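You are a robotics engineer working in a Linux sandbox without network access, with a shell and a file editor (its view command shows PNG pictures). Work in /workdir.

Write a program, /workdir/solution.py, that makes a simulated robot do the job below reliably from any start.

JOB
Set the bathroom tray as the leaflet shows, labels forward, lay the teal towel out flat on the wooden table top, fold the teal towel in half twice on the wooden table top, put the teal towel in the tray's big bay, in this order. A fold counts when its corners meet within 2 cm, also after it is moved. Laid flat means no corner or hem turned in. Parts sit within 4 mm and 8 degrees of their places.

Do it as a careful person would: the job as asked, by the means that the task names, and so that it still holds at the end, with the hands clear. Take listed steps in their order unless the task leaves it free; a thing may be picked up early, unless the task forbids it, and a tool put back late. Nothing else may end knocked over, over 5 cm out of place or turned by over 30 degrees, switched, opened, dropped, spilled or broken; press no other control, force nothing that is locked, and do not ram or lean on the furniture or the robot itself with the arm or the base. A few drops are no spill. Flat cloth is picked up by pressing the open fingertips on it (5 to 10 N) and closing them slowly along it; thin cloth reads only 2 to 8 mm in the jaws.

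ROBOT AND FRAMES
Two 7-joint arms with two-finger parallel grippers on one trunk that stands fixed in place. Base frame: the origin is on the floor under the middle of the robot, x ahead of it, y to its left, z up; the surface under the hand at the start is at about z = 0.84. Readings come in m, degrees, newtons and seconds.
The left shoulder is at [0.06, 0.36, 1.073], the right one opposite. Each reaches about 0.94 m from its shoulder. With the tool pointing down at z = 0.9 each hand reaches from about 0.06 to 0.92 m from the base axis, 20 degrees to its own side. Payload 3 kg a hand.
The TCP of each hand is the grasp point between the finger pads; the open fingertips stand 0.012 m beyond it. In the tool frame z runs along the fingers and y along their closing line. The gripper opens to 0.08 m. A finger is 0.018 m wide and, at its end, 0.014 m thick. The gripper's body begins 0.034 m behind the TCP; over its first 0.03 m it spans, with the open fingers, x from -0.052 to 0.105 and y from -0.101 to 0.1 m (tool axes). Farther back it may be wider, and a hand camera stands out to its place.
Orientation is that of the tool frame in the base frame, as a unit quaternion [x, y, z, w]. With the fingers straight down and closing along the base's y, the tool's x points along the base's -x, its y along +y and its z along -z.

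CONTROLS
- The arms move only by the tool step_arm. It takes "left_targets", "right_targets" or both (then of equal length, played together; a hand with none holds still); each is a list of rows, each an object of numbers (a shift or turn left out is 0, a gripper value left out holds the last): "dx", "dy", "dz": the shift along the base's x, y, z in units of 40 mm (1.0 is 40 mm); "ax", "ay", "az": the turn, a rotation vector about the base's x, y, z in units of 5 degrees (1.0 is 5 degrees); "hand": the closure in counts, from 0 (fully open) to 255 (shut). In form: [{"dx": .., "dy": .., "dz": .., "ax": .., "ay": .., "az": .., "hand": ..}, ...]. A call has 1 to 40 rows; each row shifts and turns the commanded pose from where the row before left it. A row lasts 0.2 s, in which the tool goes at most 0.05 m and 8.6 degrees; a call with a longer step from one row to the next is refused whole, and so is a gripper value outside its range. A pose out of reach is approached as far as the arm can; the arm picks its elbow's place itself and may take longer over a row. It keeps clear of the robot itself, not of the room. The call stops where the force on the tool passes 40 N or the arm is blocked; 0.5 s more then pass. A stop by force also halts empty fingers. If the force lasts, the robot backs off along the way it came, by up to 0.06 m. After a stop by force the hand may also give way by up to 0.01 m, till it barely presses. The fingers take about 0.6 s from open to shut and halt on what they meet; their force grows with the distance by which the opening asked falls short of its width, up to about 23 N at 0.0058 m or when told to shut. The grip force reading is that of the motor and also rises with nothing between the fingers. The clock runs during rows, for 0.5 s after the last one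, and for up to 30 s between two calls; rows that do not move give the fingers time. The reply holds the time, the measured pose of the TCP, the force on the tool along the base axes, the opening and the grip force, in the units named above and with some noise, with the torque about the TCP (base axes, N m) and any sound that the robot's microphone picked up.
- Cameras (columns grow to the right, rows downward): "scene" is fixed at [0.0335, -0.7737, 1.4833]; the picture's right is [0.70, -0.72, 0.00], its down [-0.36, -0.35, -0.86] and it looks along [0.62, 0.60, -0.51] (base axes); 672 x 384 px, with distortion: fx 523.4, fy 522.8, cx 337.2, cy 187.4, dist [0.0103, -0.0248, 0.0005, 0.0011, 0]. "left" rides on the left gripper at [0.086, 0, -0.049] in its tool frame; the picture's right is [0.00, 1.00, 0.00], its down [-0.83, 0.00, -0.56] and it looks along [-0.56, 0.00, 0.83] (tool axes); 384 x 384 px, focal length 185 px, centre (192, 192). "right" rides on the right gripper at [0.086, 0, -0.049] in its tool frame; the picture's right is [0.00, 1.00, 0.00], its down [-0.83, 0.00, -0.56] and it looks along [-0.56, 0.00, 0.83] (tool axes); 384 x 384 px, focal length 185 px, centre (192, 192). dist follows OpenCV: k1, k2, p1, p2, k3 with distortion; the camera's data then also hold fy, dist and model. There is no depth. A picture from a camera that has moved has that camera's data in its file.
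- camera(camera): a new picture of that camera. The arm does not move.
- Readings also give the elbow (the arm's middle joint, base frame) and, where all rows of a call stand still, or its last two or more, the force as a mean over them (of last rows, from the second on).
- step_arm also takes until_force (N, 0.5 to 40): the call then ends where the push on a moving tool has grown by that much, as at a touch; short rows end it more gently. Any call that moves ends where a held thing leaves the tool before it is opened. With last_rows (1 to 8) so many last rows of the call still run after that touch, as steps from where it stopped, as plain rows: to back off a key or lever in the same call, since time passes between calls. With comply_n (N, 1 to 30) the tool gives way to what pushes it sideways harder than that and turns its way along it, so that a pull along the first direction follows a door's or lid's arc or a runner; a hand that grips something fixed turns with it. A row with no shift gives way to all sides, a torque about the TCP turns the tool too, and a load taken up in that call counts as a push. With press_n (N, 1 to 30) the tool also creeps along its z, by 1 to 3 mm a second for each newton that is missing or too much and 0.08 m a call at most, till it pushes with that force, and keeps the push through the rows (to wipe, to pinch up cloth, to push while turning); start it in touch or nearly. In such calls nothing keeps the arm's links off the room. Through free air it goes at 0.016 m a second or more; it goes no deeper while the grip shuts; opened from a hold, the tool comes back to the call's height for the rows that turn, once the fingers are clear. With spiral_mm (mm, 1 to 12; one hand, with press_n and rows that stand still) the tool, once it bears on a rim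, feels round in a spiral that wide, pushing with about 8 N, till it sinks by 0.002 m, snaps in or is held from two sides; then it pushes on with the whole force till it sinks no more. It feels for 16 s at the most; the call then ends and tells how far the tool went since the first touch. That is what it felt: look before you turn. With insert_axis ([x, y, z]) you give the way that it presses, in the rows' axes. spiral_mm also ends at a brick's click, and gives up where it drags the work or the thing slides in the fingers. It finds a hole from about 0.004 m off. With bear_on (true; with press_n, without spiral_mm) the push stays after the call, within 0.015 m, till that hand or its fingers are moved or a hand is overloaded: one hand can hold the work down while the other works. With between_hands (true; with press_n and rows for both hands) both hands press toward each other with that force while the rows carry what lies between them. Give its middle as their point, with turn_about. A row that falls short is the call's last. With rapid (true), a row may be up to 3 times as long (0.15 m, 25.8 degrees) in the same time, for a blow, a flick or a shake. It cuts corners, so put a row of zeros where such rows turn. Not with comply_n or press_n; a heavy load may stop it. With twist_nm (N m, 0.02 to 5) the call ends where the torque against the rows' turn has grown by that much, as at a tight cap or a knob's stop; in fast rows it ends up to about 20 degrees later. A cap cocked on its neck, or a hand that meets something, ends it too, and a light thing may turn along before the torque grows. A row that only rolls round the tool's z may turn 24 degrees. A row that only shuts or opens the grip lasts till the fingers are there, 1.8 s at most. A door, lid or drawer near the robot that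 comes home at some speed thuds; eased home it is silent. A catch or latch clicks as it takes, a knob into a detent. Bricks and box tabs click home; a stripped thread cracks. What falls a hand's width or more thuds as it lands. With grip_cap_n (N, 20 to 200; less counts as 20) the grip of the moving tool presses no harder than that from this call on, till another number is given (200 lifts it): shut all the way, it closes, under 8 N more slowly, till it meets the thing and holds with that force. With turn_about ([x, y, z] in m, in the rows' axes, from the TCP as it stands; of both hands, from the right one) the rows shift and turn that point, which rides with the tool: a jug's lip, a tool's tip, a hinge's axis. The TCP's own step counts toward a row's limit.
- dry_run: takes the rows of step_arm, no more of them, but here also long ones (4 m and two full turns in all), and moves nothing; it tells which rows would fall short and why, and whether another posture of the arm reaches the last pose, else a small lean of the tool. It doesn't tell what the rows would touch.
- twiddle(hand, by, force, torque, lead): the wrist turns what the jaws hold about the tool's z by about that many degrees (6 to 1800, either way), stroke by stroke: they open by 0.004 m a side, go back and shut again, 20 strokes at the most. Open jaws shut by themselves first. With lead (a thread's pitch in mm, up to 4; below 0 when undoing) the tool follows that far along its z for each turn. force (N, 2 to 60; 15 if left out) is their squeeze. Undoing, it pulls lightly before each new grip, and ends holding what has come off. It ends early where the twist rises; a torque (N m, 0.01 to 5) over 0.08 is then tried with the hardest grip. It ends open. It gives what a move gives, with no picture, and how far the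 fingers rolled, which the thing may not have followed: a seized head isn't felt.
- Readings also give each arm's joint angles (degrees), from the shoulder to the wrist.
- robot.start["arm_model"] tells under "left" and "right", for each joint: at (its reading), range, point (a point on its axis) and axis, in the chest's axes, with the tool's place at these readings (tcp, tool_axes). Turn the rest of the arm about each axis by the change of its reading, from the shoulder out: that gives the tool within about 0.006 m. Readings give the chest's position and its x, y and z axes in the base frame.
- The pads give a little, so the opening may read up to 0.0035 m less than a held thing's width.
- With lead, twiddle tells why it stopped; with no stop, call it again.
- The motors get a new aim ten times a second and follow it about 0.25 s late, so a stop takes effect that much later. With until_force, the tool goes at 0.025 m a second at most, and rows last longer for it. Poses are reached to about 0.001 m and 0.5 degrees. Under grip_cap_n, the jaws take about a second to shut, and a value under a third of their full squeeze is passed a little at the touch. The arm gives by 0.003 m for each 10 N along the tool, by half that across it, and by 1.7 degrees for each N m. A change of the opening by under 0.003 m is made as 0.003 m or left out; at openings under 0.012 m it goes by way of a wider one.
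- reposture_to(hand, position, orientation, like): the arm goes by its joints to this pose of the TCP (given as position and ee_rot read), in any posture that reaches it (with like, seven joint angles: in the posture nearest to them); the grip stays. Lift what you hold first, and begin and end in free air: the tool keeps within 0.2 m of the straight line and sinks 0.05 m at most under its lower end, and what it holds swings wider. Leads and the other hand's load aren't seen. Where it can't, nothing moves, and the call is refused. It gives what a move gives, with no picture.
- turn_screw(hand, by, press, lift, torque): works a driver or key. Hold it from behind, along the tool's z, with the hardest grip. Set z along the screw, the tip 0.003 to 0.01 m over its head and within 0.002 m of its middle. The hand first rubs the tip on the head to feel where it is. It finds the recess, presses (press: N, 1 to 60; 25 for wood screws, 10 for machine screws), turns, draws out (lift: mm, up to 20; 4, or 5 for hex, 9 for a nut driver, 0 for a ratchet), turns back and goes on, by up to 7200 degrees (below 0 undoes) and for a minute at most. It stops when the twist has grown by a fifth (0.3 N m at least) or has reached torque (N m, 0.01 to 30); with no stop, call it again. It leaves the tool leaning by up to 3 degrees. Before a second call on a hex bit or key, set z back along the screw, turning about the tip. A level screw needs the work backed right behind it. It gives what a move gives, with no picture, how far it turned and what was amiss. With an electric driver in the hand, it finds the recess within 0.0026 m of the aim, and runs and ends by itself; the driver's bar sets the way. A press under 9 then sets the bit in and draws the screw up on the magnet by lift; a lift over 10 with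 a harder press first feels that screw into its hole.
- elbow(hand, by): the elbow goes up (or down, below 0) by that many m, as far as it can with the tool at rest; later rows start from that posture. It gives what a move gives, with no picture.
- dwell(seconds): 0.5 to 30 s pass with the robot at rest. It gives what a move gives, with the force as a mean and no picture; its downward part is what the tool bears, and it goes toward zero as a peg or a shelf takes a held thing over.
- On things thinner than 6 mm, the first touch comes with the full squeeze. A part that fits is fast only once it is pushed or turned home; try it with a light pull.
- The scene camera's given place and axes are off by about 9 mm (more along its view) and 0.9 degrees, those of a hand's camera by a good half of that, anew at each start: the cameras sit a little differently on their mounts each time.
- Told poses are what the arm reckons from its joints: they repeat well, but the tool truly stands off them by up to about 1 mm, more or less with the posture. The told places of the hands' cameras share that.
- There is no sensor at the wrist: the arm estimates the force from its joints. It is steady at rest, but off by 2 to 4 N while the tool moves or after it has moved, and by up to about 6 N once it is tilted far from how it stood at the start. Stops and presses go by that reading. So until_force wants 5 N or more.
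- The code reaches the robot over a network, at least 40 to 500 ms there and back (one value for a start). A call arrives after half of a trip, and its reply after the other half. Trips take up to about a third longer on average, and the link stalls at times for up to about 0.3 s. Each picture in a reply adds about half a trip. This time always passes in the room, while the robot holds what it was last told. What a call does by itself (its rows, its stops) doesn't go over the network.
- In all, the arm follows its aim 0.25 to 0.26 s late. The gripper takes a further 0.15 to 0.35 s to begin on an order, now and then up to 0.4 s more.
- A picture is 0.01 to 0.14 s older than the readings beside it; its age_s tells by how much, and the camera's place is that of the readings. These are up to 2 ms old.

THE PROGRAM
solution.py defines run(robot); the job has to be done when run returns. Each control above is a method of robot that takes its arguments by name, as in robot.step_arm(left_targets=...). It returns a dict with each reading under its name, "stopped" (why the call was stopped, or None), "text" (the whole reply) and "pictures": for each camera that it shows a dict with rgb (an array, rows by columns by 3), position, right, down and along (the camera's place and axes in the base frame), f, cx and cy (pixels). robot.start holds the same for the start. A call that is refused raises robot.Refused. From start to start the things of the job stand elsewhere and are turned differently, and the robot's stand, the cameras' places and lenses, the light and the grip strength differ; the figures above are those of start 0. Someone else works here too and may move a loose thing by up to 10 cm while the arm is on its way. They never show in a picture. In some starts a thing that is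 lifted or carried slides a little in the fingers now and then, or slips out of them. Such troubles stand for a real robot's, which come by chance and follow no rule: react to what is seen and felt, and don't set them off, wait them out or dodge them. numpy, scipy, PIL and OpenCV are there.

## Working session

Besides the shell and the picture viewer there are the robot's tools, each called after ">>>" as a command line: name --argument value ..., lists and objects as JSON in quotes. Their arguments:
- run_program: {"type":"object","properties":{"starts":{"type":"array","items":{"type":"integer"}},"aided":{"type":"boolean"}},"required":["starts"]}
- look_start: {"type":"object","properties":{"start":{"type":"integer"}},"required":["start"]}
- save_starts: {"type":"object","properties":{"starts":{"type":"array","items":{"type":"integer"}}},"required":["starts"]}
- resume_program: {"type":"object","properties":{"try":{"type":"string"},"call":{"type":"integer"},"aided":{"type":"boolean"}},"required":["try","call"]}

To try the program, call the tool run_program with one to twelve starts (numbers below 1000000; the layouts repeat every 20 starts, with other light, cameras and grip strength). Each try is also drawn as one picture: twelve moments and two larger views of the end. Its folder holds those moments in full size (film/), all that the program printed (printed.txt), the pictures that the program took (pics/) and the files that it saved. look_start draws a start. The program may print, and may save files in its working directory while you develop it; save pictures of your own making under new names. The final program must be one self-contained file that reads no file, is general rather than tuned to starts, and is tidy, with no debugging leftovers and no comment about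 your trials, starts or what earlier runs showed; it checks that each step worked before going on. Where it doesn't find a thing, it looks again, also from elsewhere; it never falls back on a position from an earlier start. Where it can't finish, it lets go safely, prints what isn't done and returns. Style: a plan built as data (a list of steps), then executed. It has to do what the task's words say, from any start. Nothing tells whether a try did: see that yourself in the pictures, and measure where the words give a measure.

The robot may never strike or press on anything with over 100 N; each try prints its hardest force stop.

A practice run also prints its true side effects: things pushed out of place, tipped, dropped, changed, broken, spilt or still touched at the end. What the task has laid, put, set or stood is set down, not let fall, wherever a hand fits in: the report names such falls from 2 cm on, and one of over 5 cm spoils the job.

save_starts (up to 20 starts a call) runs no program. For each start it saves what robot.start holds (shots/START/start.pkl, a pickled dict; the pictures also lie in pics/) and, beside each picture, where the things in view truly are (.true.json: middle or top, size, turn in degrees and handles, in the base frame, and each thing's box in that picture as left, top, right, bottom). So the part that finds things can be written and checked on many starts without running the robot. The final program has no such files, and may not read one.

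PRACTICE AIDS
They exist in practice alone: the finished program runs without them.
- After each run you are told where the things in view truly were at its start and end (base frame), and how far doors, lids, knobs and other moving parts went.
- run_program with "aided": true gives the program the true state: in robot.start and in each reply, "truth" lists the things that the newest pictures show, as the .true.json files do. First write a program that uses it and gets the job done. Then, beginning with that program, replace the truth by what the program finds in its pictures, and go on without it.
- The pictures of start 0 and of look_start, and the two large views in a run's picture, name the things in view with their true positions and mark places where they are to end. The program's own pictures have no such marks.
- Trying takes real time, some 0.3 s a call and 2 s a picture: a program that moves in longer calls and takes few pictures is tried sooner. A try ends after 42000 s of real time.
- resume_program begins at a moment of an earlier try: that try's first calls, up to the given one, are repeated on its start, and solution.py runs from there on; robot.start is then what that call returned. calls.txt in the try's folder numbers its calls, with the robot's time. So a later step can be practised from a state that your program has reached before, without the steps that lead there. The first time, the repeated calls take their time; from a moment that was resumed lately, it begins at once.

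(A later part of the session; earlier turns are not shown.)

```bash
cd /workdir; cat dev/tray.py
```

```text
REST = {"left": pose((0.34, 0.50), 1.18, -10.0), "right": pose((0.34, -0.50), 1.18, 10.0)}
LOOK_DOWN = (-34.0, 0.0)
# From where each camera looks at the tray: the TCP's place in the tray's frame, its height and its yaw.
TRAY_VIEWS = {"left": (((-0.04, 0.0), 1.08, 0.0), ((0.0, 0.03), 1.10, -100.0), ((0.03, -0.06), 1.10, -185.0)),
              "right": (((-0.03, -0.05), 1.09, 10.0), ((0.02, -0.06), 1.10, 130.0), ((-0.05, 0.05), 1.04, 80.0))}
# The yaws and heights from which the left camera faces the two edges of a label that is turned forward.
LABEL_VIEWS = ((65.0, 1.0), (-60.0, 1.08))
CARRY_GAP = 0.013
NUDGES = np.vstack([disc(0.0023, 6), turned(disc(0.004, 6), 30.0), disc(0.0048, 6)])


class Eyes:
    """Takes pictures with the hands' cameras and keeps what is known of the errors of their mounts."""

    def __init__(self, arms):
        self.arms = arms
        self.mounts = {}

    def look(self, hand):
        picture = self.arms.call("camera", camera=hand)["pictures"][hand]
        return View(picture, self.arms.now[hand + "_position"], self.arms.axes(hand), self.arms.width(hand),
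                    self.mounts.get(hand, np.zeros(6)))


@dataclass
class Hold:
    """A pose in which a hand holds a part, with the room that it takes and the loose parts that are in its way."""
    pose: np.ndarray
    sweep: np.ndarray
    blockers: list
    cost: float


@dataclass
class Transfer:
    """How a hand takes a part at one place and sets it down at another."""
    hand: str
    part: Part
    goal: np.ndarray
    take: Hold
    put: Hold
    cost: float
    slides: bool = False

    @property
    def blockers(self):
        return [part for part in PARTS if part in self.take.blockers + self.put.blockers]



def backed(p, distance=None):
    """The pose, drawn back along the fingers; by default till they are clear of what they held."""
    if distance is None:
        distance = 0.04 if np.linalg.norm(p[4:]) > 10.0 else 0.075
    return shifted(p, *(-tool_axes(p)[:, 2] * distance))


def part_block(part, place):
    return block(place, part.size, 0.005 if part.kind == "bar" else part.size[0] / 2)


class TraySetter:
    """Finds the tray and the parts, and sets each part into its seat."""

    def __init__(self, arms, eyes):
        self.arms, self.eyes = arms, eyes
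        self.tray = self.first_tray = None
        self.places = {}
        self.busy = "right"
        self.way_back = []
        self.checked = False

    # What is where

    def on_tray(self, place):
        return np.r_[placed(np.array([place[:3]], float), self.tray)[0], place[3] + self.tray[3]]

    def seat(self, part):
        return self.on_tray(part.seat)

    def is_on_strip(self, place):
        return local(place[:3], self.tray)[0, 1] > 0.06

    def floor_under(self, part, xy):
        if np.linalg.norm(xy[:2] - self.seat(part)[:2]) < 0.012:
            return self.seat(part)[2]
        return TABLE + TRAY_FLOOR * (depth_inside(TRAY_OUTLINE, local(np.r_[xy[:2], 0.0], self.tray)[0]) > 0.0)

    def knows_all(self):
        return len(self.places) == len(PARTS)

    def is_seated(self, part, closely=False):
        """Whether the part sits as the job asks; or closely, with room left for errors of sight."""
        error = self.places[part] - self.seat(part)
        turn = {"bottle": wrap(error[3]), "bar": wrap(error[3], 180.0)}.get(part.kind, 0.0)
        if closely:
            return np.linalg.norm(error[:3]) < (0.003 if part is SOAP else 0.0045) and abs(turn) <= 4.5
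        return np.linalg.norm(error[:3]) < (0.004 if part is SOAP else 0.0055) and abs(turn) <= 7.0

    def blocks(self, without=(), tray=True):
        if self.tray is None:
            return []
        blocks = [block((*placed(np.array([at]), self.first_tray)[0], self.first_tray[3]), size, rounding)
                  for at, size, rounding in KEEP_OUT]
        blocks += [block(self.on_tray((*at, 0.0)), size) for at, size in TRAY_BLOCKS if tray]
        return blocks + [part_block(part, place) for part, place in self.places.items() if part not in without]

    def hidden(self, views, part, place=None):
        """For each view, the pixels of the other parts that may hide this one or be taken for it."""
        def matters(view, other, there):
            if place is None or other.colour == part.colour:
                return True
            nearer = np.linalg.norm((there - view.origin[[0, 1, 2, 2]])[:2]) < np.linalg.norm(place[:2] - view.origin[:2])
            return there[2] > place[2] + 0.002 or nearer and there[2] + other.height > place[2] + 0.4 * part.height + 0.015

        return [view.mask(*(corners for other, there in self.places.items() if other is not part and matters(view, other, there)
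                            for corners in other.solids(there))) for view in views]

    def locate(self, views, part, near=None, span=0.13):
        """Looks for the part in these views, all over or near a place; tells whether it was found."""
        if near is None:
            chart, base = Chart(self.tray[:2] + (-0.19, -0.42), self.tray[:2] + (0.26, 0.15), 0.002), TABLE + 0.003
        else:
            chart, base = Chart(near[:2] - span, near[:2] + span + 0.002, 0.002), near[2]
        fits, guesses = [], [] if near is None else [near]
        if span:
            guesses += spot_part(views, part, chart, base, self.hidden(views, part, near))
        for place in guesses:
            bonus = 0.1 * (place is near)
            place = np.r_[place[:2], self.floor_under(part, place), place[3]]
            hidden = self.hidden(views, part, place)
            place, sharpness = fit_part(views, part, place, hidden, 0.012 if span else 0.003)
            like = likeness(views, part, place, hidden)
            if like > 0.4 and like + sharpness > 1.35:
                fits.append((like + sharpness + bonus, len(fits), place, hidden, like, sharpness))
        if not fits:
            return False
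        place, hidden = max(fits)[2:4]
        self.fits = fits
        if part.kind == "bottle":
            place[3], seen = label_heading(views, part, place, hidden)
            if not seen and near is not None and np.linalg.norm(place[:2] - near[:2]) < 0.01:
                place[3] = near[3]
            self.fitted(part, place, seen)
            for hole in map(self.seat, (ORANGE, GREEN, PINK)):
                if np.linalg.norm(place[:2] - hole[:2]) < 0.008:
                    place[:2] = hole[:2]
        self.places[part] = place
        return True

    def confirm(self, hand, part):
        """Looks for the part from where the hand is; from a low side view, only at its known place."""
        return self.locate([self.eyes.look(hand)], part, self.places[part], 0.13 * (np.linalg.norm(self.arms.pose(hand)[4:]) < 15))

    # Moving about

    def use(self, hand):
        """Gets the other hand out of the way."""
        if self.busy != hand:
            self.rest(self.busy)
        self.busy = hand

    def rest(self, hand):
        if self.arms.miss(hand, REST[hand])[0] > 0.01:
            self.go(hand, REST[hand], 0.08)
        self.arms.straighten(hand)

    def park(self):
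        for hand in (self.busy, other_than(self.busy)):
            self.rest(hand)

    def go(self, hand, goal, opening):
        way = route(hand, self.arms.pose(hand), goal, hand_points(max(opening, self.arms.width(hand))), self.blocks())
        if way is None:
            raise Setback(f"the {hand} hand has no free way")
        self.arms.travel({hand: way}, opening=opening, rest=1)
        self.arms.check(hand, goal)

    def view_tray(self, hand):
        """Pictures of the tray from several sides; they give its place and the error of this camera's mount."""
        self.use(hand)
        views, known = [], self.tray
        if hand == "left":
            for xy in ((0.50, 0.06), (0.50, -0.15), (0.50, 0.27)):
                self.go(hand, in_reach(hand, pose(xy if self.tray is None else self.tray[:2] - (0.0, 0.05), 1.17, 0.0, LOOK_DOWN)), 0.08)
                views = [self.eyes.look(hand)]
                tray = spot_tray(views[0])
                if tray is not None:
                    break
            else:
                raise Setback("the tray was not found")
            self.tray = tray
            self.first_tray = tray if self.first_tray is None else self.first_tray
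        for xy, z, yaw in TRAY_VIEWS[hand]:
            at = self.on_tray((*xy, 0.0, yaw))
            self.go(hand, in_reach(hand, pose(at, z, at[3])), 0.08)
            views.append(self.eyes.look(hand))
        if hand in self.eyes.mounts:
            tray = fit_tray(views, self.tray)[0]
            moved = np.linalg.norm((tray - known)[:2]) > 0.002 or abs(tray[3] - known[3]) > 0.8
            self.tray = tray if moved else known
            return views
        tray, mount, met = fit_tray(views, self.tray, np.zeros(6))
        if met < 0.6:
            raise Setback("the tray's holes were not made out")
        self.tray, self.eyes.mounts[hand] = tray, mount
        if np.linalg.norm(tray[:2] - self.first_tray[:2]) < 0.02:
            self.first_tray = tray
        return views

    def survey(self):
        """Finds the tray and all the parts; those that stood on the tray are first sought where it has taken them."""
        before = self.tray
        views, known = self.view_tray("left"), self.places
        for place in known.values():
            on_tray = local(place[:3], before)[0]
            if depth_inside(TRAY_OUTLINE, on_tray) > 0.0:
                place[:] = self.on_tray((*on_tray, place[3] - before[3]))
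        covered = [part for part, top in ((DISH, SOAP), (MUG, COVER)) if top in known and self.is_seated(top)]
        self.places = {part: known[part] for part in covered}
        try:
            for part in PARTS:
                if not (part in covered or part in known and self.locate(views, part, known[part], 0.0) or self.locate(views, part)):
                    raise Setback(f"the {part.name} was not found")
        finally:
            self.places = known | self.places

    # Planning

    def holds(self, hand, part, place, pitch, offsets, on_top=False):
        """The holds on the part at this place, by their yaw against its turn; on its top, the fingers are shut."""
        on_strip = self.is_on_strip(place)
        under = [other for other, there in self.places.items() if np.linalg.norm(there[:2] - place[:2]) < 0.01]
        loose = [other for other in self.places if other not in (part, *under) and not self.is_on_strip(self.places[other])]
        fixed = self.blocks((part, *loose, *under), tray=not on_strip or pitch > 0)
        points, found = hand_points(0.0) if on_top else hand_points(part.held, part.opening), {}
        z = place[2] + (part.top + FINGERTIP if on_top else part.grip)
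        for offset in offsets:
            yaw = easy_yaw(hand, place, place[3] + offset)
            p = pose(place[:2] - 0.004 * (pitch > 40) * towards(yaw), z, yaw, pitch * towards(yaw))
            way = [p, (p + backed(p)) / 2, backed(p), shifted(p, dz=0.034)]
            if not all(reachable(hand, q) for q in way):
                continue
            sweep = np.vstack([q[:3] + points @ tool_axes(q).T for q in way])
            rooms = {other: clearance(sweep, [part_block(other, self.places[other])]) for other in loose}
            blockers = [other for other in loose if rooms[other] < 0.004]
            room = min([clearance(sweep, fixed)] + [rooms[other] for other in loose if other not in blockers])
            if room >= 0.003:
                bend, turn = wrist_angles(hand, p)
                strain = abs(turn + 45.0) / 400 + max(abs(turn + 45.0) - 135.0, 0.0) / 20 + max(24.0 - bend, 0.0) / 12
                found[offset] = Hold(p, sweep, blockers, 4e4 * max(0.012 - room, 0.0) ** 2 + strain)
        return found

    def plan(self, part, goal, hands, pitches=(0,), any_turn=False):
        """The best transfer of the part to the goal, or None."""
        place, options = self.places[part], []
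        offsets = (0, 180) if part.kind == "bar" else range(0, 360, 15)
        for (rank, hand), pitch in itertools.product(enumerate(hands), pitches):
            puts = self.holds(hand, part, goal, pitch, offsets)
            takes = self.holds(hand, part, place, pitch, offsets if puts else ())
            for (offset, take), (other, put) in itertools.product(takes.items(), puts.items()):
                turn = put.pose[3] - take.pose[3]
                cost = take.cost + put.cost + 1.0 * rank + 3.0 * len({*take.blockers, *put.blockers}) + pitch / 30
                cost += (abs(turn) + abs(take.pose[3] - self.arms.pose(hand)[3])) / 300
                if part.kind == "bottle":
                    cost += abs(abs(wrap(offset - 180)) - 45) / 120 + abs(wrap(other - offset)) / 10
                if any_turn or part.kind != "bottle" or other == offset:
                    options.append(Transfer(hand, part, np.r_[goal[:3], place[3] + turn], take, put, cost))
        return min(options, key=lambda option: option.cost, default=None)

    def onward(self, part):
        """The transfer that takes the part toward its seat.

        The scale leaves no room over the far holes: a bottle goes into the near hole first, and on with the hand leaning."""
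        if part.kind != "bottle":
            return self.plan(part, self.seat(part), ("right", "left"))
        place, near_hole = self.places[part], self.seat(PINK)
        pitches = (0, 25, 35, 40, 45, 50) if self.is_on_strip(place) else (0,)
        if self.is_on_strip(place) and abs(wrap(place[3] - near_hole[3])) < 20.0:
            transfer = self.plan(part, self.seat(part), HANDS, pitches)
            if transfer:
                return transfer
        if any(other is not part and np.linalg.norm(there[:2] - near_hole[:2]) < 0.01 for other, there in self.places.items()):
            raise Setback(f"the {part.name} cannot be brought to its hole any more")
        return self.plan(part, near_hole, HANDS, pitches, any_turn=True)

    def aside(self, part, needs):
        """A transfer of the part to a spot in or beside the bay where it is clear of the first need, and of the others if it can be."""
        others = [part_block(other, there) for other, there in self.places.items() if other is not part]
        spots = []
        for x, y in itertools.product(np.linspace(-0.09, 0.09, 7), (-0.19, *np.linspace(-0.10, 0.01, 5))):
            spot = self.on_tray((x, y, TRAY_FLOOR * (y > -0.15), part.seat[3]))
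            rooms = [min(clearance(hold.sweep, [part_block(part, spot)]) for hold in (need.take, need.put)) for need in needs]
            elbow_room = clearance(placed(solid((part.outline, 0.01), (part.outline / 3, 0.01)), spot), others)
            if all(room >= 0.012 for room in rooms[:1]) and elbow_room >= 0.008:
                cost = 2.0 * sum(room < 0.012 for room in rooms) + 2.5 * (y < -0.15) - 80 * elbow_room
                spots.append((cost + 4 * np.linalg.norm(spot[:2] - self.places[part][:2]), x, y, spot))
        hands = sorted(HANDS, key=lambda hand: hand != self.busy)
        options = [(cost + transfer.cost, k, transfer) for k, (cost, _, _, spot) in enumerate(sorted(spots)[:6])
                   if (transfer := self.plan(part, spot, hands, any_turn=True))]
        return min(options)[2] if options else None

    def slide(self, part):
        """A slide that frees a flat part from beside a wall, or None."""
        place, options = self.places[part], []
        hand = min(HANDS, key=lambda hand: hand != self.busy)
        offsets = (0, 180) if part.kind == "bar" else range(0, 360, 45)
        body, blocks = solid((part.outline, 0.01)), self.blocks([part])
        takes = self.holds(hand, part, place, 0, range(0, 360, 30), on_top=True)
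        for distance, angle in itertools.product((0.015, 0.03), range(0, 360, 45)):
            goal = place + [*(distance * towards(self.tray[3] + angle)), 0.0, 0.0]
            if min(clearance(placed(body, place + share * (goal - place)), blocks) for share in (0.5, 1.0)) < 0.002:
                continue
            grips = self.holds(hand, part, goal, 0, offsets).values()
            for (offset, put), grip in itertools.product(self.holds(hand, part, goal, 0, takes, on_top=True).items(), grips):
                cost = sum(hold.cost + 3.0 * len(hold.blockers) for hold in (takes[offset], put, grip)) + 20 * distance
                options.append(Transfer(hand, part, goal, takes[offset], put, cost, slides=True))
        return min(options, key=lambda option: option.cost, default=None)

    def next_transfer(self, part):
        """What to move next so that the part gets into its seat: the part itself, or what is in its way."""
        later = [self.onward(other) for other in (DISH, SOAP) if other is not part and not self.is_seated(other)]
        transfer, moved = self.onward(part) or self.aside(part, []), part
        for _ in range(3):
            if transfer is None and moved.height < 0.05:
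                transfer = self.slide(moved)
            if transfer is None:
                break
            if not transfer.blockers:
                return transfer
            moved = transfer.blockers[0]
            transfer = self.aside(moved, [need for need in (transfer, *later) if need])
        raise Setback(f"no grip on the {part.name} was found")

    def way(self, transfer, take, put):
        """The poses by which the part, held at the first pose, comes to just over the second, or None."""
        part, place = transfer.part, self.places[transfer.part]
        start, over = (shifted(p, dz=part.sink * self.is_on_strip(at) + CARRY_GAP) for p, at in ((take, place), (put, transfer.goal)))
        if self.is_on_strip(place) and self.is_on_strip(transfer.goal):
            return [start, over]
        load = placed(solid(*((part.outline[::2], z) for z in (0.0, min(part.height, 0.07)))), place) - take[:3]
        stops = np.array([self.on_tray((x, y, 0.0, 0.0))[:2] for x in np.linspace(-0.135, 0.135, 7) for y in (0.08, 0.02, -0.045, -0.11)])
        points = np.vstack([hand_points(part.held), load @ tool_axes(take)])
        way = route(transfer.hand, start, shifted(over, dz=0.004), points, self.blocks([part]), load, stops)
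        return way and [start, *way, over]

    # Doing

    def approach(self, wanted):
        """Brings a hand over what is to be moved next and makes sure of its place from there."""
        transfer = self.next_transfer(wanted)
        for _ in range(5):
            hand, part = transfer.hand, transfer.part
            if hand not in self.eyes.mounts:
                self.view_tray(hand)
            self.use(hand)
            self.go(hand, backed(transfer.take.pose), part.opening)
            if not self.confirm(hand, part):
                self.survey()
            before, transfer = transfer, self.next_transfer(wanted)
            change = transfer.take.pose - before.take.pose
            if (transfer.hand, transfer.part) == (hand, part) and np.linalg.norm(change[:3]) < 0.012 and np.abs(change[3:]).max() < 35:
                break
        return transfer

    def take(self, transfer):
        hand, part, at = transfer.hand, transfer.part, transfer.take.pose
        self.arms.move({hand: [backed(at, 0.04), backed(at, 0.028)]}, step=0.03)
        if self.arms.touch({hand: at}, 8):
            raise Setback(f"the fingers met something at the {part.name}")
        self.arms.grip([hand], [(part.opening + 2 * part.held) / 3, 0.0])
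        if abs(self.arms.width(hand) - part.held) > 0.005:
            raise Setback(f"the {part.name} is not in the fingers")

    def carry(self, transfer):
        """Takes the part to just over its goal and returns the pose at which it will stand there."""
        hand, part, held_at = transfer.hand, transfer.part, self.arms.pose(transfer.hand)
        error = held_at - transfer.take.pose
        put = shifted(transfer.put.pose, *(error[:2] @ towards(held_at[3]) * towards(transfer.put.pose[3])), error[2])
        way = self.way(transfer, held_at, put)
        if way is None:
            raise Setback(f"the {part.name} has no free way")
        self.way_back = [held_at, *way]
        self.arms.move({hand: way}, step=0.03, rest=1)
        self.arms.check(hand, way[-1])
        self.inhand(transfer, self.eyes.look(hand))
        return put

    def drag(self, transfer):
        """Slides the part along under the shut fingertips."""
        hand, at = transfer.hand, transfer.take.pose
        self.arms.move({hand: shifted(at, dz=0.008)}, step=0.03, opening=0.0, rest=2)
        self.arms.touch({hand: shifted(at, dz=-0.005)}, 6)
        self.arms.move({hand: self.arms.pose(hand) + transfer.put.pose - at}, step=0.005, press_n=6)
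        self.places[transfer.part] = transfer.goal
        self.arms.move({hand: backed(transfer.put.pose)}, step=0.03)
        self.arms.grip([hand], transfer.part.opening)

    def lower(self, hand, put, start):
        """Lowers the part from so high over the pose till it touches, and tells how high that was."""
        here = self.arms.pose(hand)
        self.arms.move({hand: [shifted(here, dz=put[2] + start - here[2]), shifted(put, dz=start)]}, step=0.012)
        self.arms.touch({hand: shifted(put, dz=-0.002)}, 6)
        self.landed(put, hand)
        return self.arms.pose(hand)[2] - put[2]

    def set_down(self, transfer, put):
        """Sets the part down. Where it meets the rim of its seat, it is tried a little to each side in turn."""
        hand, part = transfer.hand, transfer.part
        sink = part.sink * self.is_on_strip(transfer.goal)
        heights, nudges = [self.lower(hand, put, sink + CARRY_GAP)], iter(NUDGES)
        start = heights[0] + 0.004 + sink * (sink < 0.015)
        while sink and min(heights) > 0.6 * sink and np.ptp(heights) < 0.6 * sink:
            nudge = next(nudges, None)
            if nudge is None:
                raise Setback(f"the {part.name} does not go into its place")
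            heights.append(self.lower(hand, shifted(put, *nudge), start))
        if heights[-1] > heights[0]:
            self.lower(hand, put, start)
        self.arms.grip([hand], [part.held + 0.004, part.opening])
        self.places[part], self.way_back = transfer.goal, []
        self.arms.move({hand: backed(self.arms.pose(hand))}, step=0.03, rest=1)

    def inspect(self, hand, part):
        """Makes sure of where the part stands after it was set down."""
        place = self.places[part]
        if part.kind == "bottle" and self.is_on_strip(place):
            self.use("left")
            views = []
            for yaw, z in sorted(LABEL_VIEWS, key=lambda view: abs(view[0] - self.arms.pose("left")[3])):
                yaw += self.tray[3]
                self.go("left", in_reach("left", pose(place[:2] - 0.05 * towards(yaw), z, yaw)), 0.08)
                views.append(self.eyes.look("left"))
            found = self.locate(views, part, place, 0.0)
        else:
            found = self.confirm(hand, part)
        if not found:
            self.survey()

    def let_go(self):
        """After a setback: puts back what the hand still holds and draws the hand clear."""
        hand, way, self.way_back = self.busy, self.way_back, []
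        if way and self.arms.width(hand) > 0.015:
            nearest = np.argmin([self.arms.miss(hand, p)[0] for p in way[1:]]) + 1
            self.arms.move({hand: way[nearest:0:-1]}, step=0.02)
            self.arms.touch({hand: way[0]}, 6)
        self.arms.grip([hand], min(max(self.arms.width(hand) + 0.012, 0.036), 0.08))
        if self.arms.pose(hand)[2] < 0.99:
            self.arms.move({hand: backed(self.arms.pose(hand))}, step=0.02, rest=1)

    def recover(self):
        self.let_go()
        self.survey()

    def set(self, part):
        """Sets the part into its seat."""
        for _ in range(8):
            if self.is_seated(part, closely=True):
                return
            transfer = self.approach(part)
            if transfer.slides:
                self.drag(transfer)
            else:
                self.take(transfer)
                self.set_down(transfer, self.carry(transfer))
            self.inspect(transfer.hand, transfer.part)

    def check(self, parts):
        """Looks the tray over, sets again what has left its seat and parks the hands."""
        self.survey()
        for part in parts:
            if not self.is_seated(part):
                self.set(part)
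        if "right" not in self.eyes.mounts:
            self.view_tray("right")
        self.park()
        self.checked = all(map(self.is_seated, parts))
```

```bash
cd /workdir; cat dev/cloth.py dev/towel.py
```

```text
TOWEL_LENGTH, TOWEL_WIDTH, PLY = 0.412, 0.29, 0.0055
OUTLINE_STEP = 0.002


@dataclass
class Corner:
    """A tip of the towel's outline; its flaw tells how little it looks like a flat corner of the cloth."""
    xy: np.ndarray
    ahead: np.ndarray
    behind: np.ndarray
    index: int
    flaw: float


class Cloth:
    """The towel and the table round it, as one view shows them from above."""

    def __init__(self, view, chart, z):
        self.chart = chart
        teal = chart.of(view, view.colour("teal"), z)
        self.seen = np.isfinite(teal)
        self.wood = chart.of(view, view.colour("wood"), TABLE) > 0.5
        self.light = chart.of(view, view.tones[..., 2], z)
        patches = cv2.morphologyEx(np.uint8(teal > 0.5), cv2.MORPH_CLOSE, np.ones((5, 5)))
        contours = cv2.findContours(patches, cv2.RETR_EXTERNAL, cv2.CHAIN_APPROX_NONE)[0]
        contour = max(contours, key=cv2.contourArea, default=None)
        self.area = 0.0 if contour is None else cv2.contourArea(contour) * chart.cell ** 2
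        if self.area < 0.0015:
            raise Setback("the towel was not found")
        ring = ndimage.gaussian_filter1d(chart.place(contour[:, 0, ::-1]), 1.5, axis=0, mode="wrap")
        run = np.cumsum(np.linalg.norm(ring - np.roll(ring, 1, 0), axis=1))
        self.outline = np.array([np.interp(np.arange(0.0, run[-1], OUTLINE_STEP), run, axis, period=run[-1]) for axis in ring.T]).T
        self.inside = chart.mask(self.outline)

    @property
    def middle(self):
        return self.chart.xy[self.inside].mean(0)

    @property
    def is_whole(self):
        """Whether all of the outline was in sight."""
        return not np.any(ndimage.binary_dilation(self.inside, iterations=3) & ~self.seen)

    def near(self, xy, radius):
        return np.linalg.norm(self.chart.xy - xy, axis=2) < radius

    def is_bare(self, xy, radius):
        return self.wood[self.near(xy, radius)].mean() > 0.97

    def table_front(self):
        """The x of the table's front edge."""
        top = (self.wood | self.inside).sum(1) / np.maximum(self.seen.sum(1), 1)
        return self.chart.place((np.argmax(top > 0.5), 0))[0]

    def corner_at(self, index):
        middles, ways, crook = [], [], 0.0
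        for sense in (1, -1):
            side = self.outline.take(index + sense * np.arange(4, 21), 0, mode="wrap")
            middles.append(side.mean(0))
            _, spread, axes = np.linalg.svd(side - middles[-1])
            ways.append(axes[0] * np.sign(axes[0] @ (side[-1] - side[0])))
            crook += spread[1] / math.sqrt(len(side))
        tip = self.outline[index]
        angle = wrap(heading(ways[1]) - heading(ways[0]))
        if 40.0 < angle < 140.0:
            tip = middles[0] + ways[0] * np.linalg.solve(np.c_[ways[0], -ways[1]], middles[1] - middles[0])[0]
        patch = self.near(tip + 0.025 * unit(ways[0] + ways[1]), 0.013) & self.seen
        shading = self.light[patch].std() if patch.any() else 1.0
        flaw = abs(angle - 90.0) / 35 + crook / 0.004 + np.linalg.norm(tip - self.outline[index]) / 0.012 + shading / 0.12
        return Corner(tip, ways[0], ways[1], index, flaw)

    def corners(self):
        """The tips of the outline that are in sight, the likeliest corners first."""
        ahead, behind = (np.roll(self.outline, k, 0) - self.outline for k in (-12, 12))
        bulge = np.sum(ahead[:, ::-1] * [-1, 1] * behind, 1) > 0
        sharp = np.where(bulge, -np.linalg.norm(ahead - behind, axis=1), -1.0)
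        tips = np.flatnonzero((sharp == ndimage.maximum_filter1d(sharp, 25, mode="wrap")) & (sharp > -0.043))
        found = [self.corner_at(index) for index in tips if self.seen[self.near(self.outline[index], 0.008)].all()]
        return sorted(found, key=lambda corner: corner.flaw)

    def hems(self):
        """Pairs of corners with a hem of the towel between them, the likeliest first, and the length of that hem."""
        found = []
        for first, second in itertools.permutations(self.corners(), 2):
            run = (second.index - first.index) % len(self.outline) * OUTLINE_STEP
            chord = np.linalg.norm(second.xy - first.xy)
            length = TOWEL_WIDTH if chord < TOWEL_WIDTH + 0.025 else TOWEL_LENGTH
            flaw = first.flaw + second.flaw + (run - chord) / 0.04 + abs(length - chord) / 0.04
            found.append((flaw, first, second, length))
        return [hem[1:] for hem in sorted(found, key=lambda hem: hem[0]) if hem[0] < 4.6]

    def quad(self):
        """The corners of a four-sided outline: near left, near right, far right and far left."""
        turn = wrap(cv2.minAreaRect(np.float32(self.outline * 1000))[2], 90.0)
        return [self.corner_at(int(np.argmax(self.outline @ towards(turn + angle)))) for angle in (135, 225, 315, 45)]

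    def has_sides(self, size):
        """Whether the outline is a rectangle of this size, with no corner or hem turned in or sticking out."""
        tips = np.array([corner.xy for corner in self.quad()])
        sides = np.sort(np.linalg.norm(tips - np.roll(tips, 1, 0), axis=1))
        bow = max(abs(depth_inside(tips, xy)) for xy in self.outline)
        return np.abs(sides - np.repeat(size[::-1], 2)).max() < 0.022 and bow < 0.018 and self.area > 0.9 * size[0] * size[1]


# The towel's sides when it lies flat, folded once and folded twice.
FLAT, STRIP, PACKET = (TOWEL_LENGTH, TOWEL_WIDTH), (TOWEL_LENGTH, 0.145), (0.21, 0.145)
PRESS = 7.0
SHOULDER_ROOM = 0.28
# The inner layer gains on the outer one in the second fold, so the first fold leaves it this much short.
LAYER_LEAD = 0.008
# The ways of the hands: how far along, and how high over the table.
DRAG_ARC = ((0.05, 0.375), (0.11, 0.35), (0.19, 0.30), (0.27, 0.22), (0.34, 0.13), (0.385, 0.03))
LAY_ARC = ((0.01, 0.285), (0.055, 0.262), (0.125, 0.225), (0.195, 0.165), (0.25, 0.09), (0.28, 0.027))
# The same, by shares of the whole way.
FIRST_FOLD_ARC = ((0.1, 0.06), (0.45, 0.135), (0.6, 0.13), (0.9, 0.06), (1.0, 0.03))
SECOND_FOLD_ARC = ((0.08, 0.06), (0.42, 0.17), (0.6, 0.165), (0.9, 0.08), (1.0, 0.045))
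STOW_ARC = ((0.0, 0.205), (0.2, 0.165), (0.5, 0.13), (0.8, 0.085), (1.0, 0.035))


@dataclass
class Pinch:
    """Where the open fingers are pressed on the cloth. A ploughing pinch keeps its inner finger still."""
    pose: np.ndarray
    opening: float
    plough: np.ndarray = None


def on_table(p, opening):
    """The pose at which the open fingertips stand about this place, the lower one just over the table."""
    across, closing, along = tool_axes(p).T
    depth = FINGERTIP * abs(along[2]) + 0.009 * abs(across[2]) + (opening / 2 + 0.01) * abs(closing[2])
    return shifted(p, *(-FINGERTIP * along[:2]), TABLE + 0.0032 + depth - p[2])


def corner_pinch(hand, corner, sense, yaw, lean=0.0):
    """A pinch across the hem that runs ahead of the corner (sense 1) or behind it (-1), at about this yaw."""
    along = corner.ahead if sense > 0 else corner.behind
    narrow = np.clip(corner.ahead @ corner.behind, 0.0, 0.5)
    xy = corner.xy + (0.026 + 0.02 * narrow) * along + 0.013 * sense * left_of(along)
    p = pose(xy, TABLE + 0.02, yaw + wrap(heading(along) - yaw, 180.0), lean * along)
    for _ in range(12):
        if np.linalg.norm((backed(in_reach(hand, p), 0.207)[:3] - SHOULDER[other_than(hand)])[:2]) < SHOULDER_ROOM:
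            p[4:] -= along * np.sign(along[0])
    return Pinch(on_table(in_reach(hand, p), 0.047), 0.047)


def hem_pinch(hand, hem, inward, yaw, bite, gap, layers):
    """A pinch with one finger on the table outside the hem and the other on top of the layers."""
    opening = bite + gap
    tilt = math.degrees(math.asin((layers - 1) * PLY / (opening + 0.014)))
    p = on_table(in_reach(hand, pose(hem + inward * (bite - gap) / 2, TABLE + 0.02, yaw, inward * tilt)), opening)
    closing = tool_axes(p)[:, 1]
    return Pinch(p, opening, closing * np.sign(closing[:2] @ inward))


def arc(hand, start, end, shape, floor=TABLE):
    """Poses from one to the other at the heights of the shape."""
    return [in_reach(hand, pose(p, floor + z, p[3], p[4:])) for p, z in ((start + (end - start) * t, z) for t, z in shape)]


class TowelFolder:
    """Lays the towel out beside the tray, with its long side across the robot, folds it and puts it in the bay."""

    def __init__(self, arms, eyes, setter):
        self.arms, self.eyes, self.setter = arms, eyes, setter
        self.front = None
        self.cloth = None
        self.twists = {}
        self.tows = 0

    # Seeing

    @property
    def side(self):
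        """The y of the tray's side that faces the towel."""
        return placed(solid((TRAY_OUTLINE, 0.0)), self.setter.tray)[:, 1].min()

    def look(self, layers=1, at=None):
        """Clears the hands and looks down on the towel, from other places too till all of it is in sight."""
        near = self.setter.tray[0] - 0.185 if self.front is None else self.front
        at = np.array([near + 0.29, self.side - 0.24]) if at is None else at
        chart = Chart((near - 0.12, self.side - 0.75), (near + 0.46, self.side + 0.22), 0.0015)
        self.cloth = None
        for _ in range(3):
            self.rise()
            goals = {"left": REST["left"], "right": in_reach("right", pose(at, 1.16, 0.0, LOOK_DOWN))}
            self.arms.travel(goals, opening=0.08, rest=1)
            self.cloth = Cloth(self.eyes.look("right"), chart, TABLE + 0.001 + 0.003 * layers)
            if self.cloth.is_whole:
                break
            at = np.array([min(self.cloth.outline[:, 0].max() - 0.03, near + 0.36), self.cloth.middle[1]])
        if self.front is None:
            self.front = self.cloth.table_front()

    def corner_near(self, hand, xy, radius):
        """The likeliest corner of the towel that the hand's camera shows near this place."""
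        cloth = Cloth(self.eyes.look(hand), Chart(xy - radius - 0.06, xy + radius + 0.06, 0.001), TABLE + 0.004)
        corners = [corner for corner in cloth.corners() if np.linalg.norm(corner.xy - xy) < radius and corner.flaw < 3.5]
        if not corners:
            raise Setback("the towel's corner is not where it should be")
        return corners[0]

    def is_over_table(self, xy):
        return self.front + 0.008 < xy[0] < self.front + 0.35 and xy[1] < self.side - 0.015

    def lies_flat(self):
        return self.cloth is not None and self.cloth.has_sides(FLAT) and self.lies_ready()

    def lies_folded_once(self):
        return self.cloth is not None and self.cloth.has_sides(STRIP)

    def lies_folded_twice(self):
        return self.cloth is not None and self.cloth.has_sides(PACKET)

    def lies_ready(self):
        """Whether the hands can get at the corners and fold the towel where it lies."""
        near_left, near_right, far_right, far_left = tips = [corner.xy for corner in self.cloth.quad()]
        reach = np.linalg.norm(far_left - SHOULDER["left"][:2])
        return all(map(self.is_over_table, tips)) and reach < 0.94 and abs(heading(near_right - near_left) + 90.0) < 20.0

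    # Handling

    def rise(self):
        low = {hand: self.arms.pose(hand) for hand in HANDS if self.arms.pose(hand)[2] < 0.99}
        if low:
            self.arms.move({hand: shifted(p, dz=1.02 - p[2]) for hand, p in low.items()})

    def hover(self, pinches):
        """Brings the open hands over their pinches."""
        ways = {hand: [in_reach(hand, shifted(pinch.pose, dz=z)) for z in (0.17, 0.06)] for hand, pinch in pinches.items()}
        self.arms.travel(ways, opening=next(iter(pinches.values())).opening, rest=1)
        for hand, way in ways.items():
            self.arms.check(hand, way[-1])

    def aim(self, pinches, tips):
        """Hovers, and shifts each pinch by as much as its corner turns out to lie elsewhere."""
        self.hover(pinches)
        for hand, tip in tips.items():
            pinches[hand].pose[:2] += self.corner_near(hand, tip, 0.015).xy - tip

    def pinch(self, pinches, layers=1):
        """Presses the fingertips on the cloth and closes them slowly."""
        self.arms.move({hand: [shifted(pinch.pose, dz=0.025), pinch.pose] for hand, pinch in pinches.items()}, step=0.025)
        rows = {}
        for hand, pinch in pinches.items():
            if pinch.plough is None:
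                rows[hand] = [{"hand": counts(pinch.opening * share)} for share in (2 / 3, 1 / 3, 0.0)]
            else:
                shift = self.arms.row(pinch.pose, shifted(pinch.pose, *(pinch.plough * pinch.opening / 16)))
                rows[hand] = [{}, *(shift | {"hand": counts(pinch.opening * k / 8)} for k in range(7, 0, -1)), {"hand": 255.0}, {}, {}]
        self.arms.play(rows, press_n=PRESS)
        self.check_held(pinches, layers)

    def check_held(self, hands, layers=1):
        for hand in hands:
            if self.arms.width(hand) < {1: 0.0015, 2: 0.007, 4: 0.0115}[layers]:
                raise Setback(f"the {hand} hand does not hold all that it should of the towel")

    def carry(self, ways, layers=1, step=0.03):
        self.arms.move(ways, step=step)
        self.check_held(ways, layers)
        if max(self.arms.miss(hand, way[-1])[0] for hand, way in ways.items()) > 0.015:
            raise Setback("the hands fell short with the towel")

    def span(self, xy, z, direction, length, inward=0.0, back=0.0):
        """The poses in which the hands hold a hem that runs from the left one, at xy, in this direction."""
        along = towards(direction)
        return tuple(in_reach(hand, pose(xy + along * length * (hand == "right"), z, direction + self.twists[hand],
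                                         SIDE[hand] * inward * along - (back, 0.0))) for hand in HANDS)

    def carry_hem(self, spans, step=0.03):
        self.carry(dict(zip(HANDS, zip(*spans))), step=step)

    def hem_in_hand(self):
        """The direction and the distance from the left hand to the right one."""
        reach = (self.arms.pose("right") - self.arms.pose("left"))[:2]
        return heading(reach), np.linalg.norm(reach)

    # Laying flat

    def take_hem(self, left, right, sense, short):
        """Pinches these two corners. The left hand pinches across the long hem, which it holds to the end, if it can do so upright."""
        direction = heading(right.xy - left.xy)
        self.twists = {"left": 90.0 * short, "right": 180.0}
        pinches = {"left": corner_pinch("left", left, -sense if short else sense, direction + self.twists["left"]),
                   "right": corner_pinch("right", right, -sense, direction + 180.0, 18.0 * short)}
        if short and (abs(tool_axes(pinches["left"].pose)[2, 1]) > 0.23):
            pinches["left"], self.twists["left"] = corner_pinch("left", left, sense, direction, 18.0), 0.0
        self.aim(pinches, {"left": left.xy, "right": right.xy})
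        self.pinch(pinches)

    def hems_in_reach(self):
        """The hems that the hands can take: their left and right corner, the way round the outline and whether they are short."""
        for first, second, length in self.cloth.hems():
            for left, right, sense in ((first, second, 1), (second, first, -1)):
                if (self.is_over_table(left.xy) and self.is_over_table(right.xy) and -140.0 < heading(right.xy - left.xy) < 10.0
                        and np.linalg.norm(left.xy - SHOULDER["left"][:2]) < 0.9):
                    yield left, right, sense, length == TOWEL_WIDTH

    def drag_open(self):
        """With a short hem in the hands: draws the towel out toward the robot and gives the right hand its far left corner."""
        gathered = 0.022 * (self.twists["left"] != 0.0)
        y = self.side - 0.07 - gathered
        far = min(self.front + 0.36, SHOULDER["left"][0] + math.sqrt(0.83 ** 2 - (y - SHOULDER["left"][1]) ** 2))
        length = TOWEL_WIDTH - 0.057 - gathered / 3

        def at(back, z, direction=-88.0):
            return self.span(np.array([far - back, y]), TABLE + z, direction, length, 15.0)

        direction, held = self.hem_in_hand()
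        lifted = self.span(self.arms.pose("left")[:2] + 0.03 * left_of(towards(direction)), 1.0, direction, held, 18.0)
        self.carry_hem([lifted, at(0.12, 0.44, -75.0), at(0.03, 0.44, -85.0)], step=0.04)
        self.carry_hem([at(0.0, 0.43)], step=0.008)
        backs, heights = np.transpose(DRAG_ARC)
        last = min(backs[-1], far - 0.315)
        self.carry_hem([at(back, np.interp(back, backs, heights)) for back in (*backs[backs < last - 0.01], last)])
        self.arms.grip(["right"], 0.05)
        self.arms.move({"left": pose((far - backs[-1], y + 0.02), TABLE + 0.025, self.arms.pose("left")[3], (0.0, -15.0)),
                        "right": shifted(self.arms.pose("right"), 0.02, -0.02, 0.06)})
        self.arms.travel({"right": pose((far - 0.04, y - 0.19), 1.05, 45.0)}, opening=0.08, rest=1)
        corner = self.corner_near("right", np.array([far - 0.03, y + 0.03 + gathered]), 0.07)
        pinches = {"right": corner_pinch("right", corner, 1, 0.0)}
        self.aim(pinches, {"right": corner.xy})
        self.pinch(pinches)
        self.twists = {"left": self.twists["left"] - 90.0, "right": 0.0}

    def hang_and_lay(self):
        """With a long hem in the hands: hangs the towel over the table's front, draws the hem taut and lays it away."""
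        left, right = self.arms.pose("left"), self.arms.pose("right")
        direction, _ = self.hem_in_hand()
        hang = np.array([self.front + 0.008, self.side - (0.05 if self.twists["left"] else 0.048)])
        back = float(np.clip((0.335 - hang[0]) * 350, 0.0, 22.0))
        if direction > -45.0:
            yaw = self.twists["right"]
            lift = [(left, pose(right[:2] - 0.03, 0.98, yaw - 10.0)), (left, pose(left[:2] + 0.28 * towards(-45.0), 1.05, yaw - 45.0))]
        else:
            lift = [self.span(left[:2] - (0.03, 0.0), 1.0, direction, 0.33)]
        turning = self.span(np.array([max(hang[0], 0.36), hang[1]]), 1.18, -70.0, 0.29)
        self.carry_hem([*lift, turning, self.span(hang, 1.18, -90.0, 0.30, back=back)], step=0.045)
        self.arms.touch({"right": self.span(hang, 1.18, -90.0, 0.38, back=back)[1]}, 7, step=0.01)
        length = self.hem_in_hand()[1] - 0.008
        self.carry_hem([self.span(hang + (x, 0.0), TABLE + z, -90.0, length, back=back * max(1.0 - x / 0.15, 0.0)) for x, z in LAY_ARC])
        self.arms.grip(HANDS, 0.05)

    def tow(self):
        """Where no hem can be taken: draws the towel along the table by one corner, so that it falls open another way."""
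        corners = [corner for corner in self.cloth.corners() if self.is_over_table(corner.xy)]
        if not corners:
            raise Setback("no corner of the towel can be taken")
        corner = corners[0]
        pinches = {"right": corner_pinch("right", corner, 1, 30.0)}
        self.hover(pinches)
        self.pinch(pinches)
        self.trail("right")

    def trail(self, hand):
        """Lifts the corner that the hand holds, trails the towel across the table from it and lets go."""
        here = self.arms.pose(hand)
        ends = [np.array([self.front + 0.27, self.side - y]) for y in (0.36, 0.12)]
        start, end = ends[::1 if hand == "left" or self.tows % 2 else -1]
        self.tows += 1
        start, end = (pose(xy, 0.0, here[3]) for xy in ((start + end) / 2 if hand == "left" else start, end - (0.2, 0.0)))
        self.arms.move({hand: [shifted(here, dz=max(1.05 - here[2], 0.0)), *arc(hand, start, end, ((0.0, 0.36), (0.5, 0.2), (1.0, 0.03)))]}, step=0.03)
        self.arms.grip([hand], 0.05)

    def lay_flat(self):
        for _ in range(5):
            if self.cloth is None:
                self.look()
            if self.lies_flat():
                return
            hem = next(self.hems_in_reach(), None)
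            if hem:
                self.take_hem(*hem)
                if hem[-1]:
                    self.drag_open()
                self.hang_and_lay()
            else:
                self.tow()
            self.look()

    # Folding

    def fold_once(self):
        """Both hands take the near corners over to the far ones."""
        near_left, near_right, far_right, far_left = (corner.xy for corner in self.cloth.quad())
        along, far_along = unit(near_right - near_left), unit(far_right - far_left)
        tips = {"left": near_left, "right": near_right}
        pinches = {hand: hem_pinch(hand, tip + SIDE[hand] * self.INSET * along, left_of(along), heading(along) + 180.0 * (hand == "right"), 0.038, 0.012, 1)
                   for hand, tip in tips.items()}
        self.aim(pinches, tips)
        self.pinch(pinches)
        middle = (far_left + far_right) / 2 + LAYER_LEAD * far_along - 0.034 * left_of(far_along)
        length, ways = self.hem_in_hand()[1], {}
        for hand in HANDS:
            start = self.arms.pose(hand)
            ways[hand] = arc(hand, start, pose(middle - SIDE[hand] * far_along * length / 2, 0.0, start[3]), FIRST_FOLD_ARC)
        self.carry(ways)
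        self.arms.grip(HANDS, 0.05)
        if self.PAT:
            self.pat({"left": far_left + 0.016 * far_along - 0.01 * left_of(far_along), "right": far_right - 0.008 * far_along - 0.01 * left_of(far_along)})
        self.look(4)

    def fold_twice(self):
        """The right hand takes the strip's left end over to its right end."""
        near_left, near_right, far_right, far_left = (corner.xy for corner in self.cloth.quad())
        along = unit(far_right - far_left)
        across = -left_of(along)
        pinches = {"right": hem_pinch("right", far_left + 0.05 * unit(near_left - far_left), along, heading(-across), 0.045, 0.008, 2.3)}
        self.aim(pinches, {"right": far_left})
        self.pinch(pinches, 2)
        start = self.arms.pose("right")
        end = pose(far_right + 0.05 * across - (0.045 + LAYER_LEAD) * along, 0.0, start[3])
        self.carry({"right": arc("right", start, end, SECOND_FOLD_ARC)}, 2)
        self.arms.grip(["right"], 0.06)
        self.look(7)

    def stow(self):
        """Lifts the folded towel by its open end and lays it into the bay, fold first."""
        near_left, near_right, far_right, far_left = tips = np.array([corner.xy for corner in self.cloth.quad()])
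        inward, across = unit(near_left + far_left - near_right - far_right), unit(near_right - far_right)
        length, middle = (near_left + far_left - near_right - far_right) @ inward / 2, tips.mean(0)
        hems = [far_right + distance * across for distance in (0.042, 0.05, 0.06, 0.07)]
        hem = next((xy for xy in hems if self.cloth.is_bare(xy - 0.022 * inward, 0.012)), hems[-1])
        pinches = {"right": hem_pinch("right", hem, inward, heading(inward) - 90.0, 0.068, 0.01, 4.2)}
        self.aim(pinches, {"right": far_right})
        self.pinch(pinches, 4)
        start, bay = self.arms.pose("right"), self.setter.on_tray((*BAY_OUTLINE.mean(0), TRAY_FLOOR, 180.0))
        turn = wrap(bay[3] - heading(inward))
        first, last = (pose(bay[:2] + turned(hem + distance * inward - middle, turn), bay[2] + 0.26, start[3] + turn) for distance in (length, 0.05))
        self.carry({"right": [shifted(start, *(0.01 * inward), 0.035)]}, 4)
        lift = [pose(start[:2] + distance * inward, TABLE + z, start[3]) for distance, z in ((0.02, 0.08), (0.10, 0.18), (0.13, 0.26))]
        self.carry({"right": [*lift, first]}, 4)
        self.carry({"right": arc("right", first, last, STOW_ARC, bay[2])}, 4, step=0.02)
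        self.arms.grip(["right"], 0.07)
        self.look(9, bay[:2] + (0.05, -0.03))

    def lies_stowed(self):
        bay = placed(solid((BAY_OUTLINE, 0.0)), self.setter.tray)[:, :2]
        return self.lies_folded_twice() and min(depth_inside(bay, xy) for xy in self.cloth.outline) > -0.006

    def pat(self, spots):
        self.arms.move({hand: shifted(self.arms.pose(hand), dz=0.04) for hand in spots}, step=0.02)
        ways = {hand: in_reach(hand, pose(xy, TABLE + 0.05, self.arms.pose(hand)[3])) for hand, xy in spots.items()}
        self.arms.move(ways, opening=0.0, rest=3)
        self.arms.move({hand: shifted(p, dz=-0.022) for hand, p in ways.items()}, step=0.01)
        self.arms.play({hand: [{}] * 8 for hand in spots}, press_n=12)

    def let_go(self):
        """After a setback: sets down on the table what the hands still hold of the towel, and looks at it."""
        holding = [hand for hand in HANDS if 0.0015 < self.arms.width(hand) < 0.02]
        if any(self.arms.pose(hand)[2] > TABLE + 0.07 or self.arms.pose(hand)[0] < self.front for hand in holding):
            hand, other = holding[-1], other_than(holding[-1])
            self.arms.grip([other], 0.05)
            self.arms.move({other: [shifted(self.arms.pose(other), dz=0.08), REST[other]]})
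            self.trail(hand)
        self.arms.grip(HANDS, 0.06)
        self.look()
```

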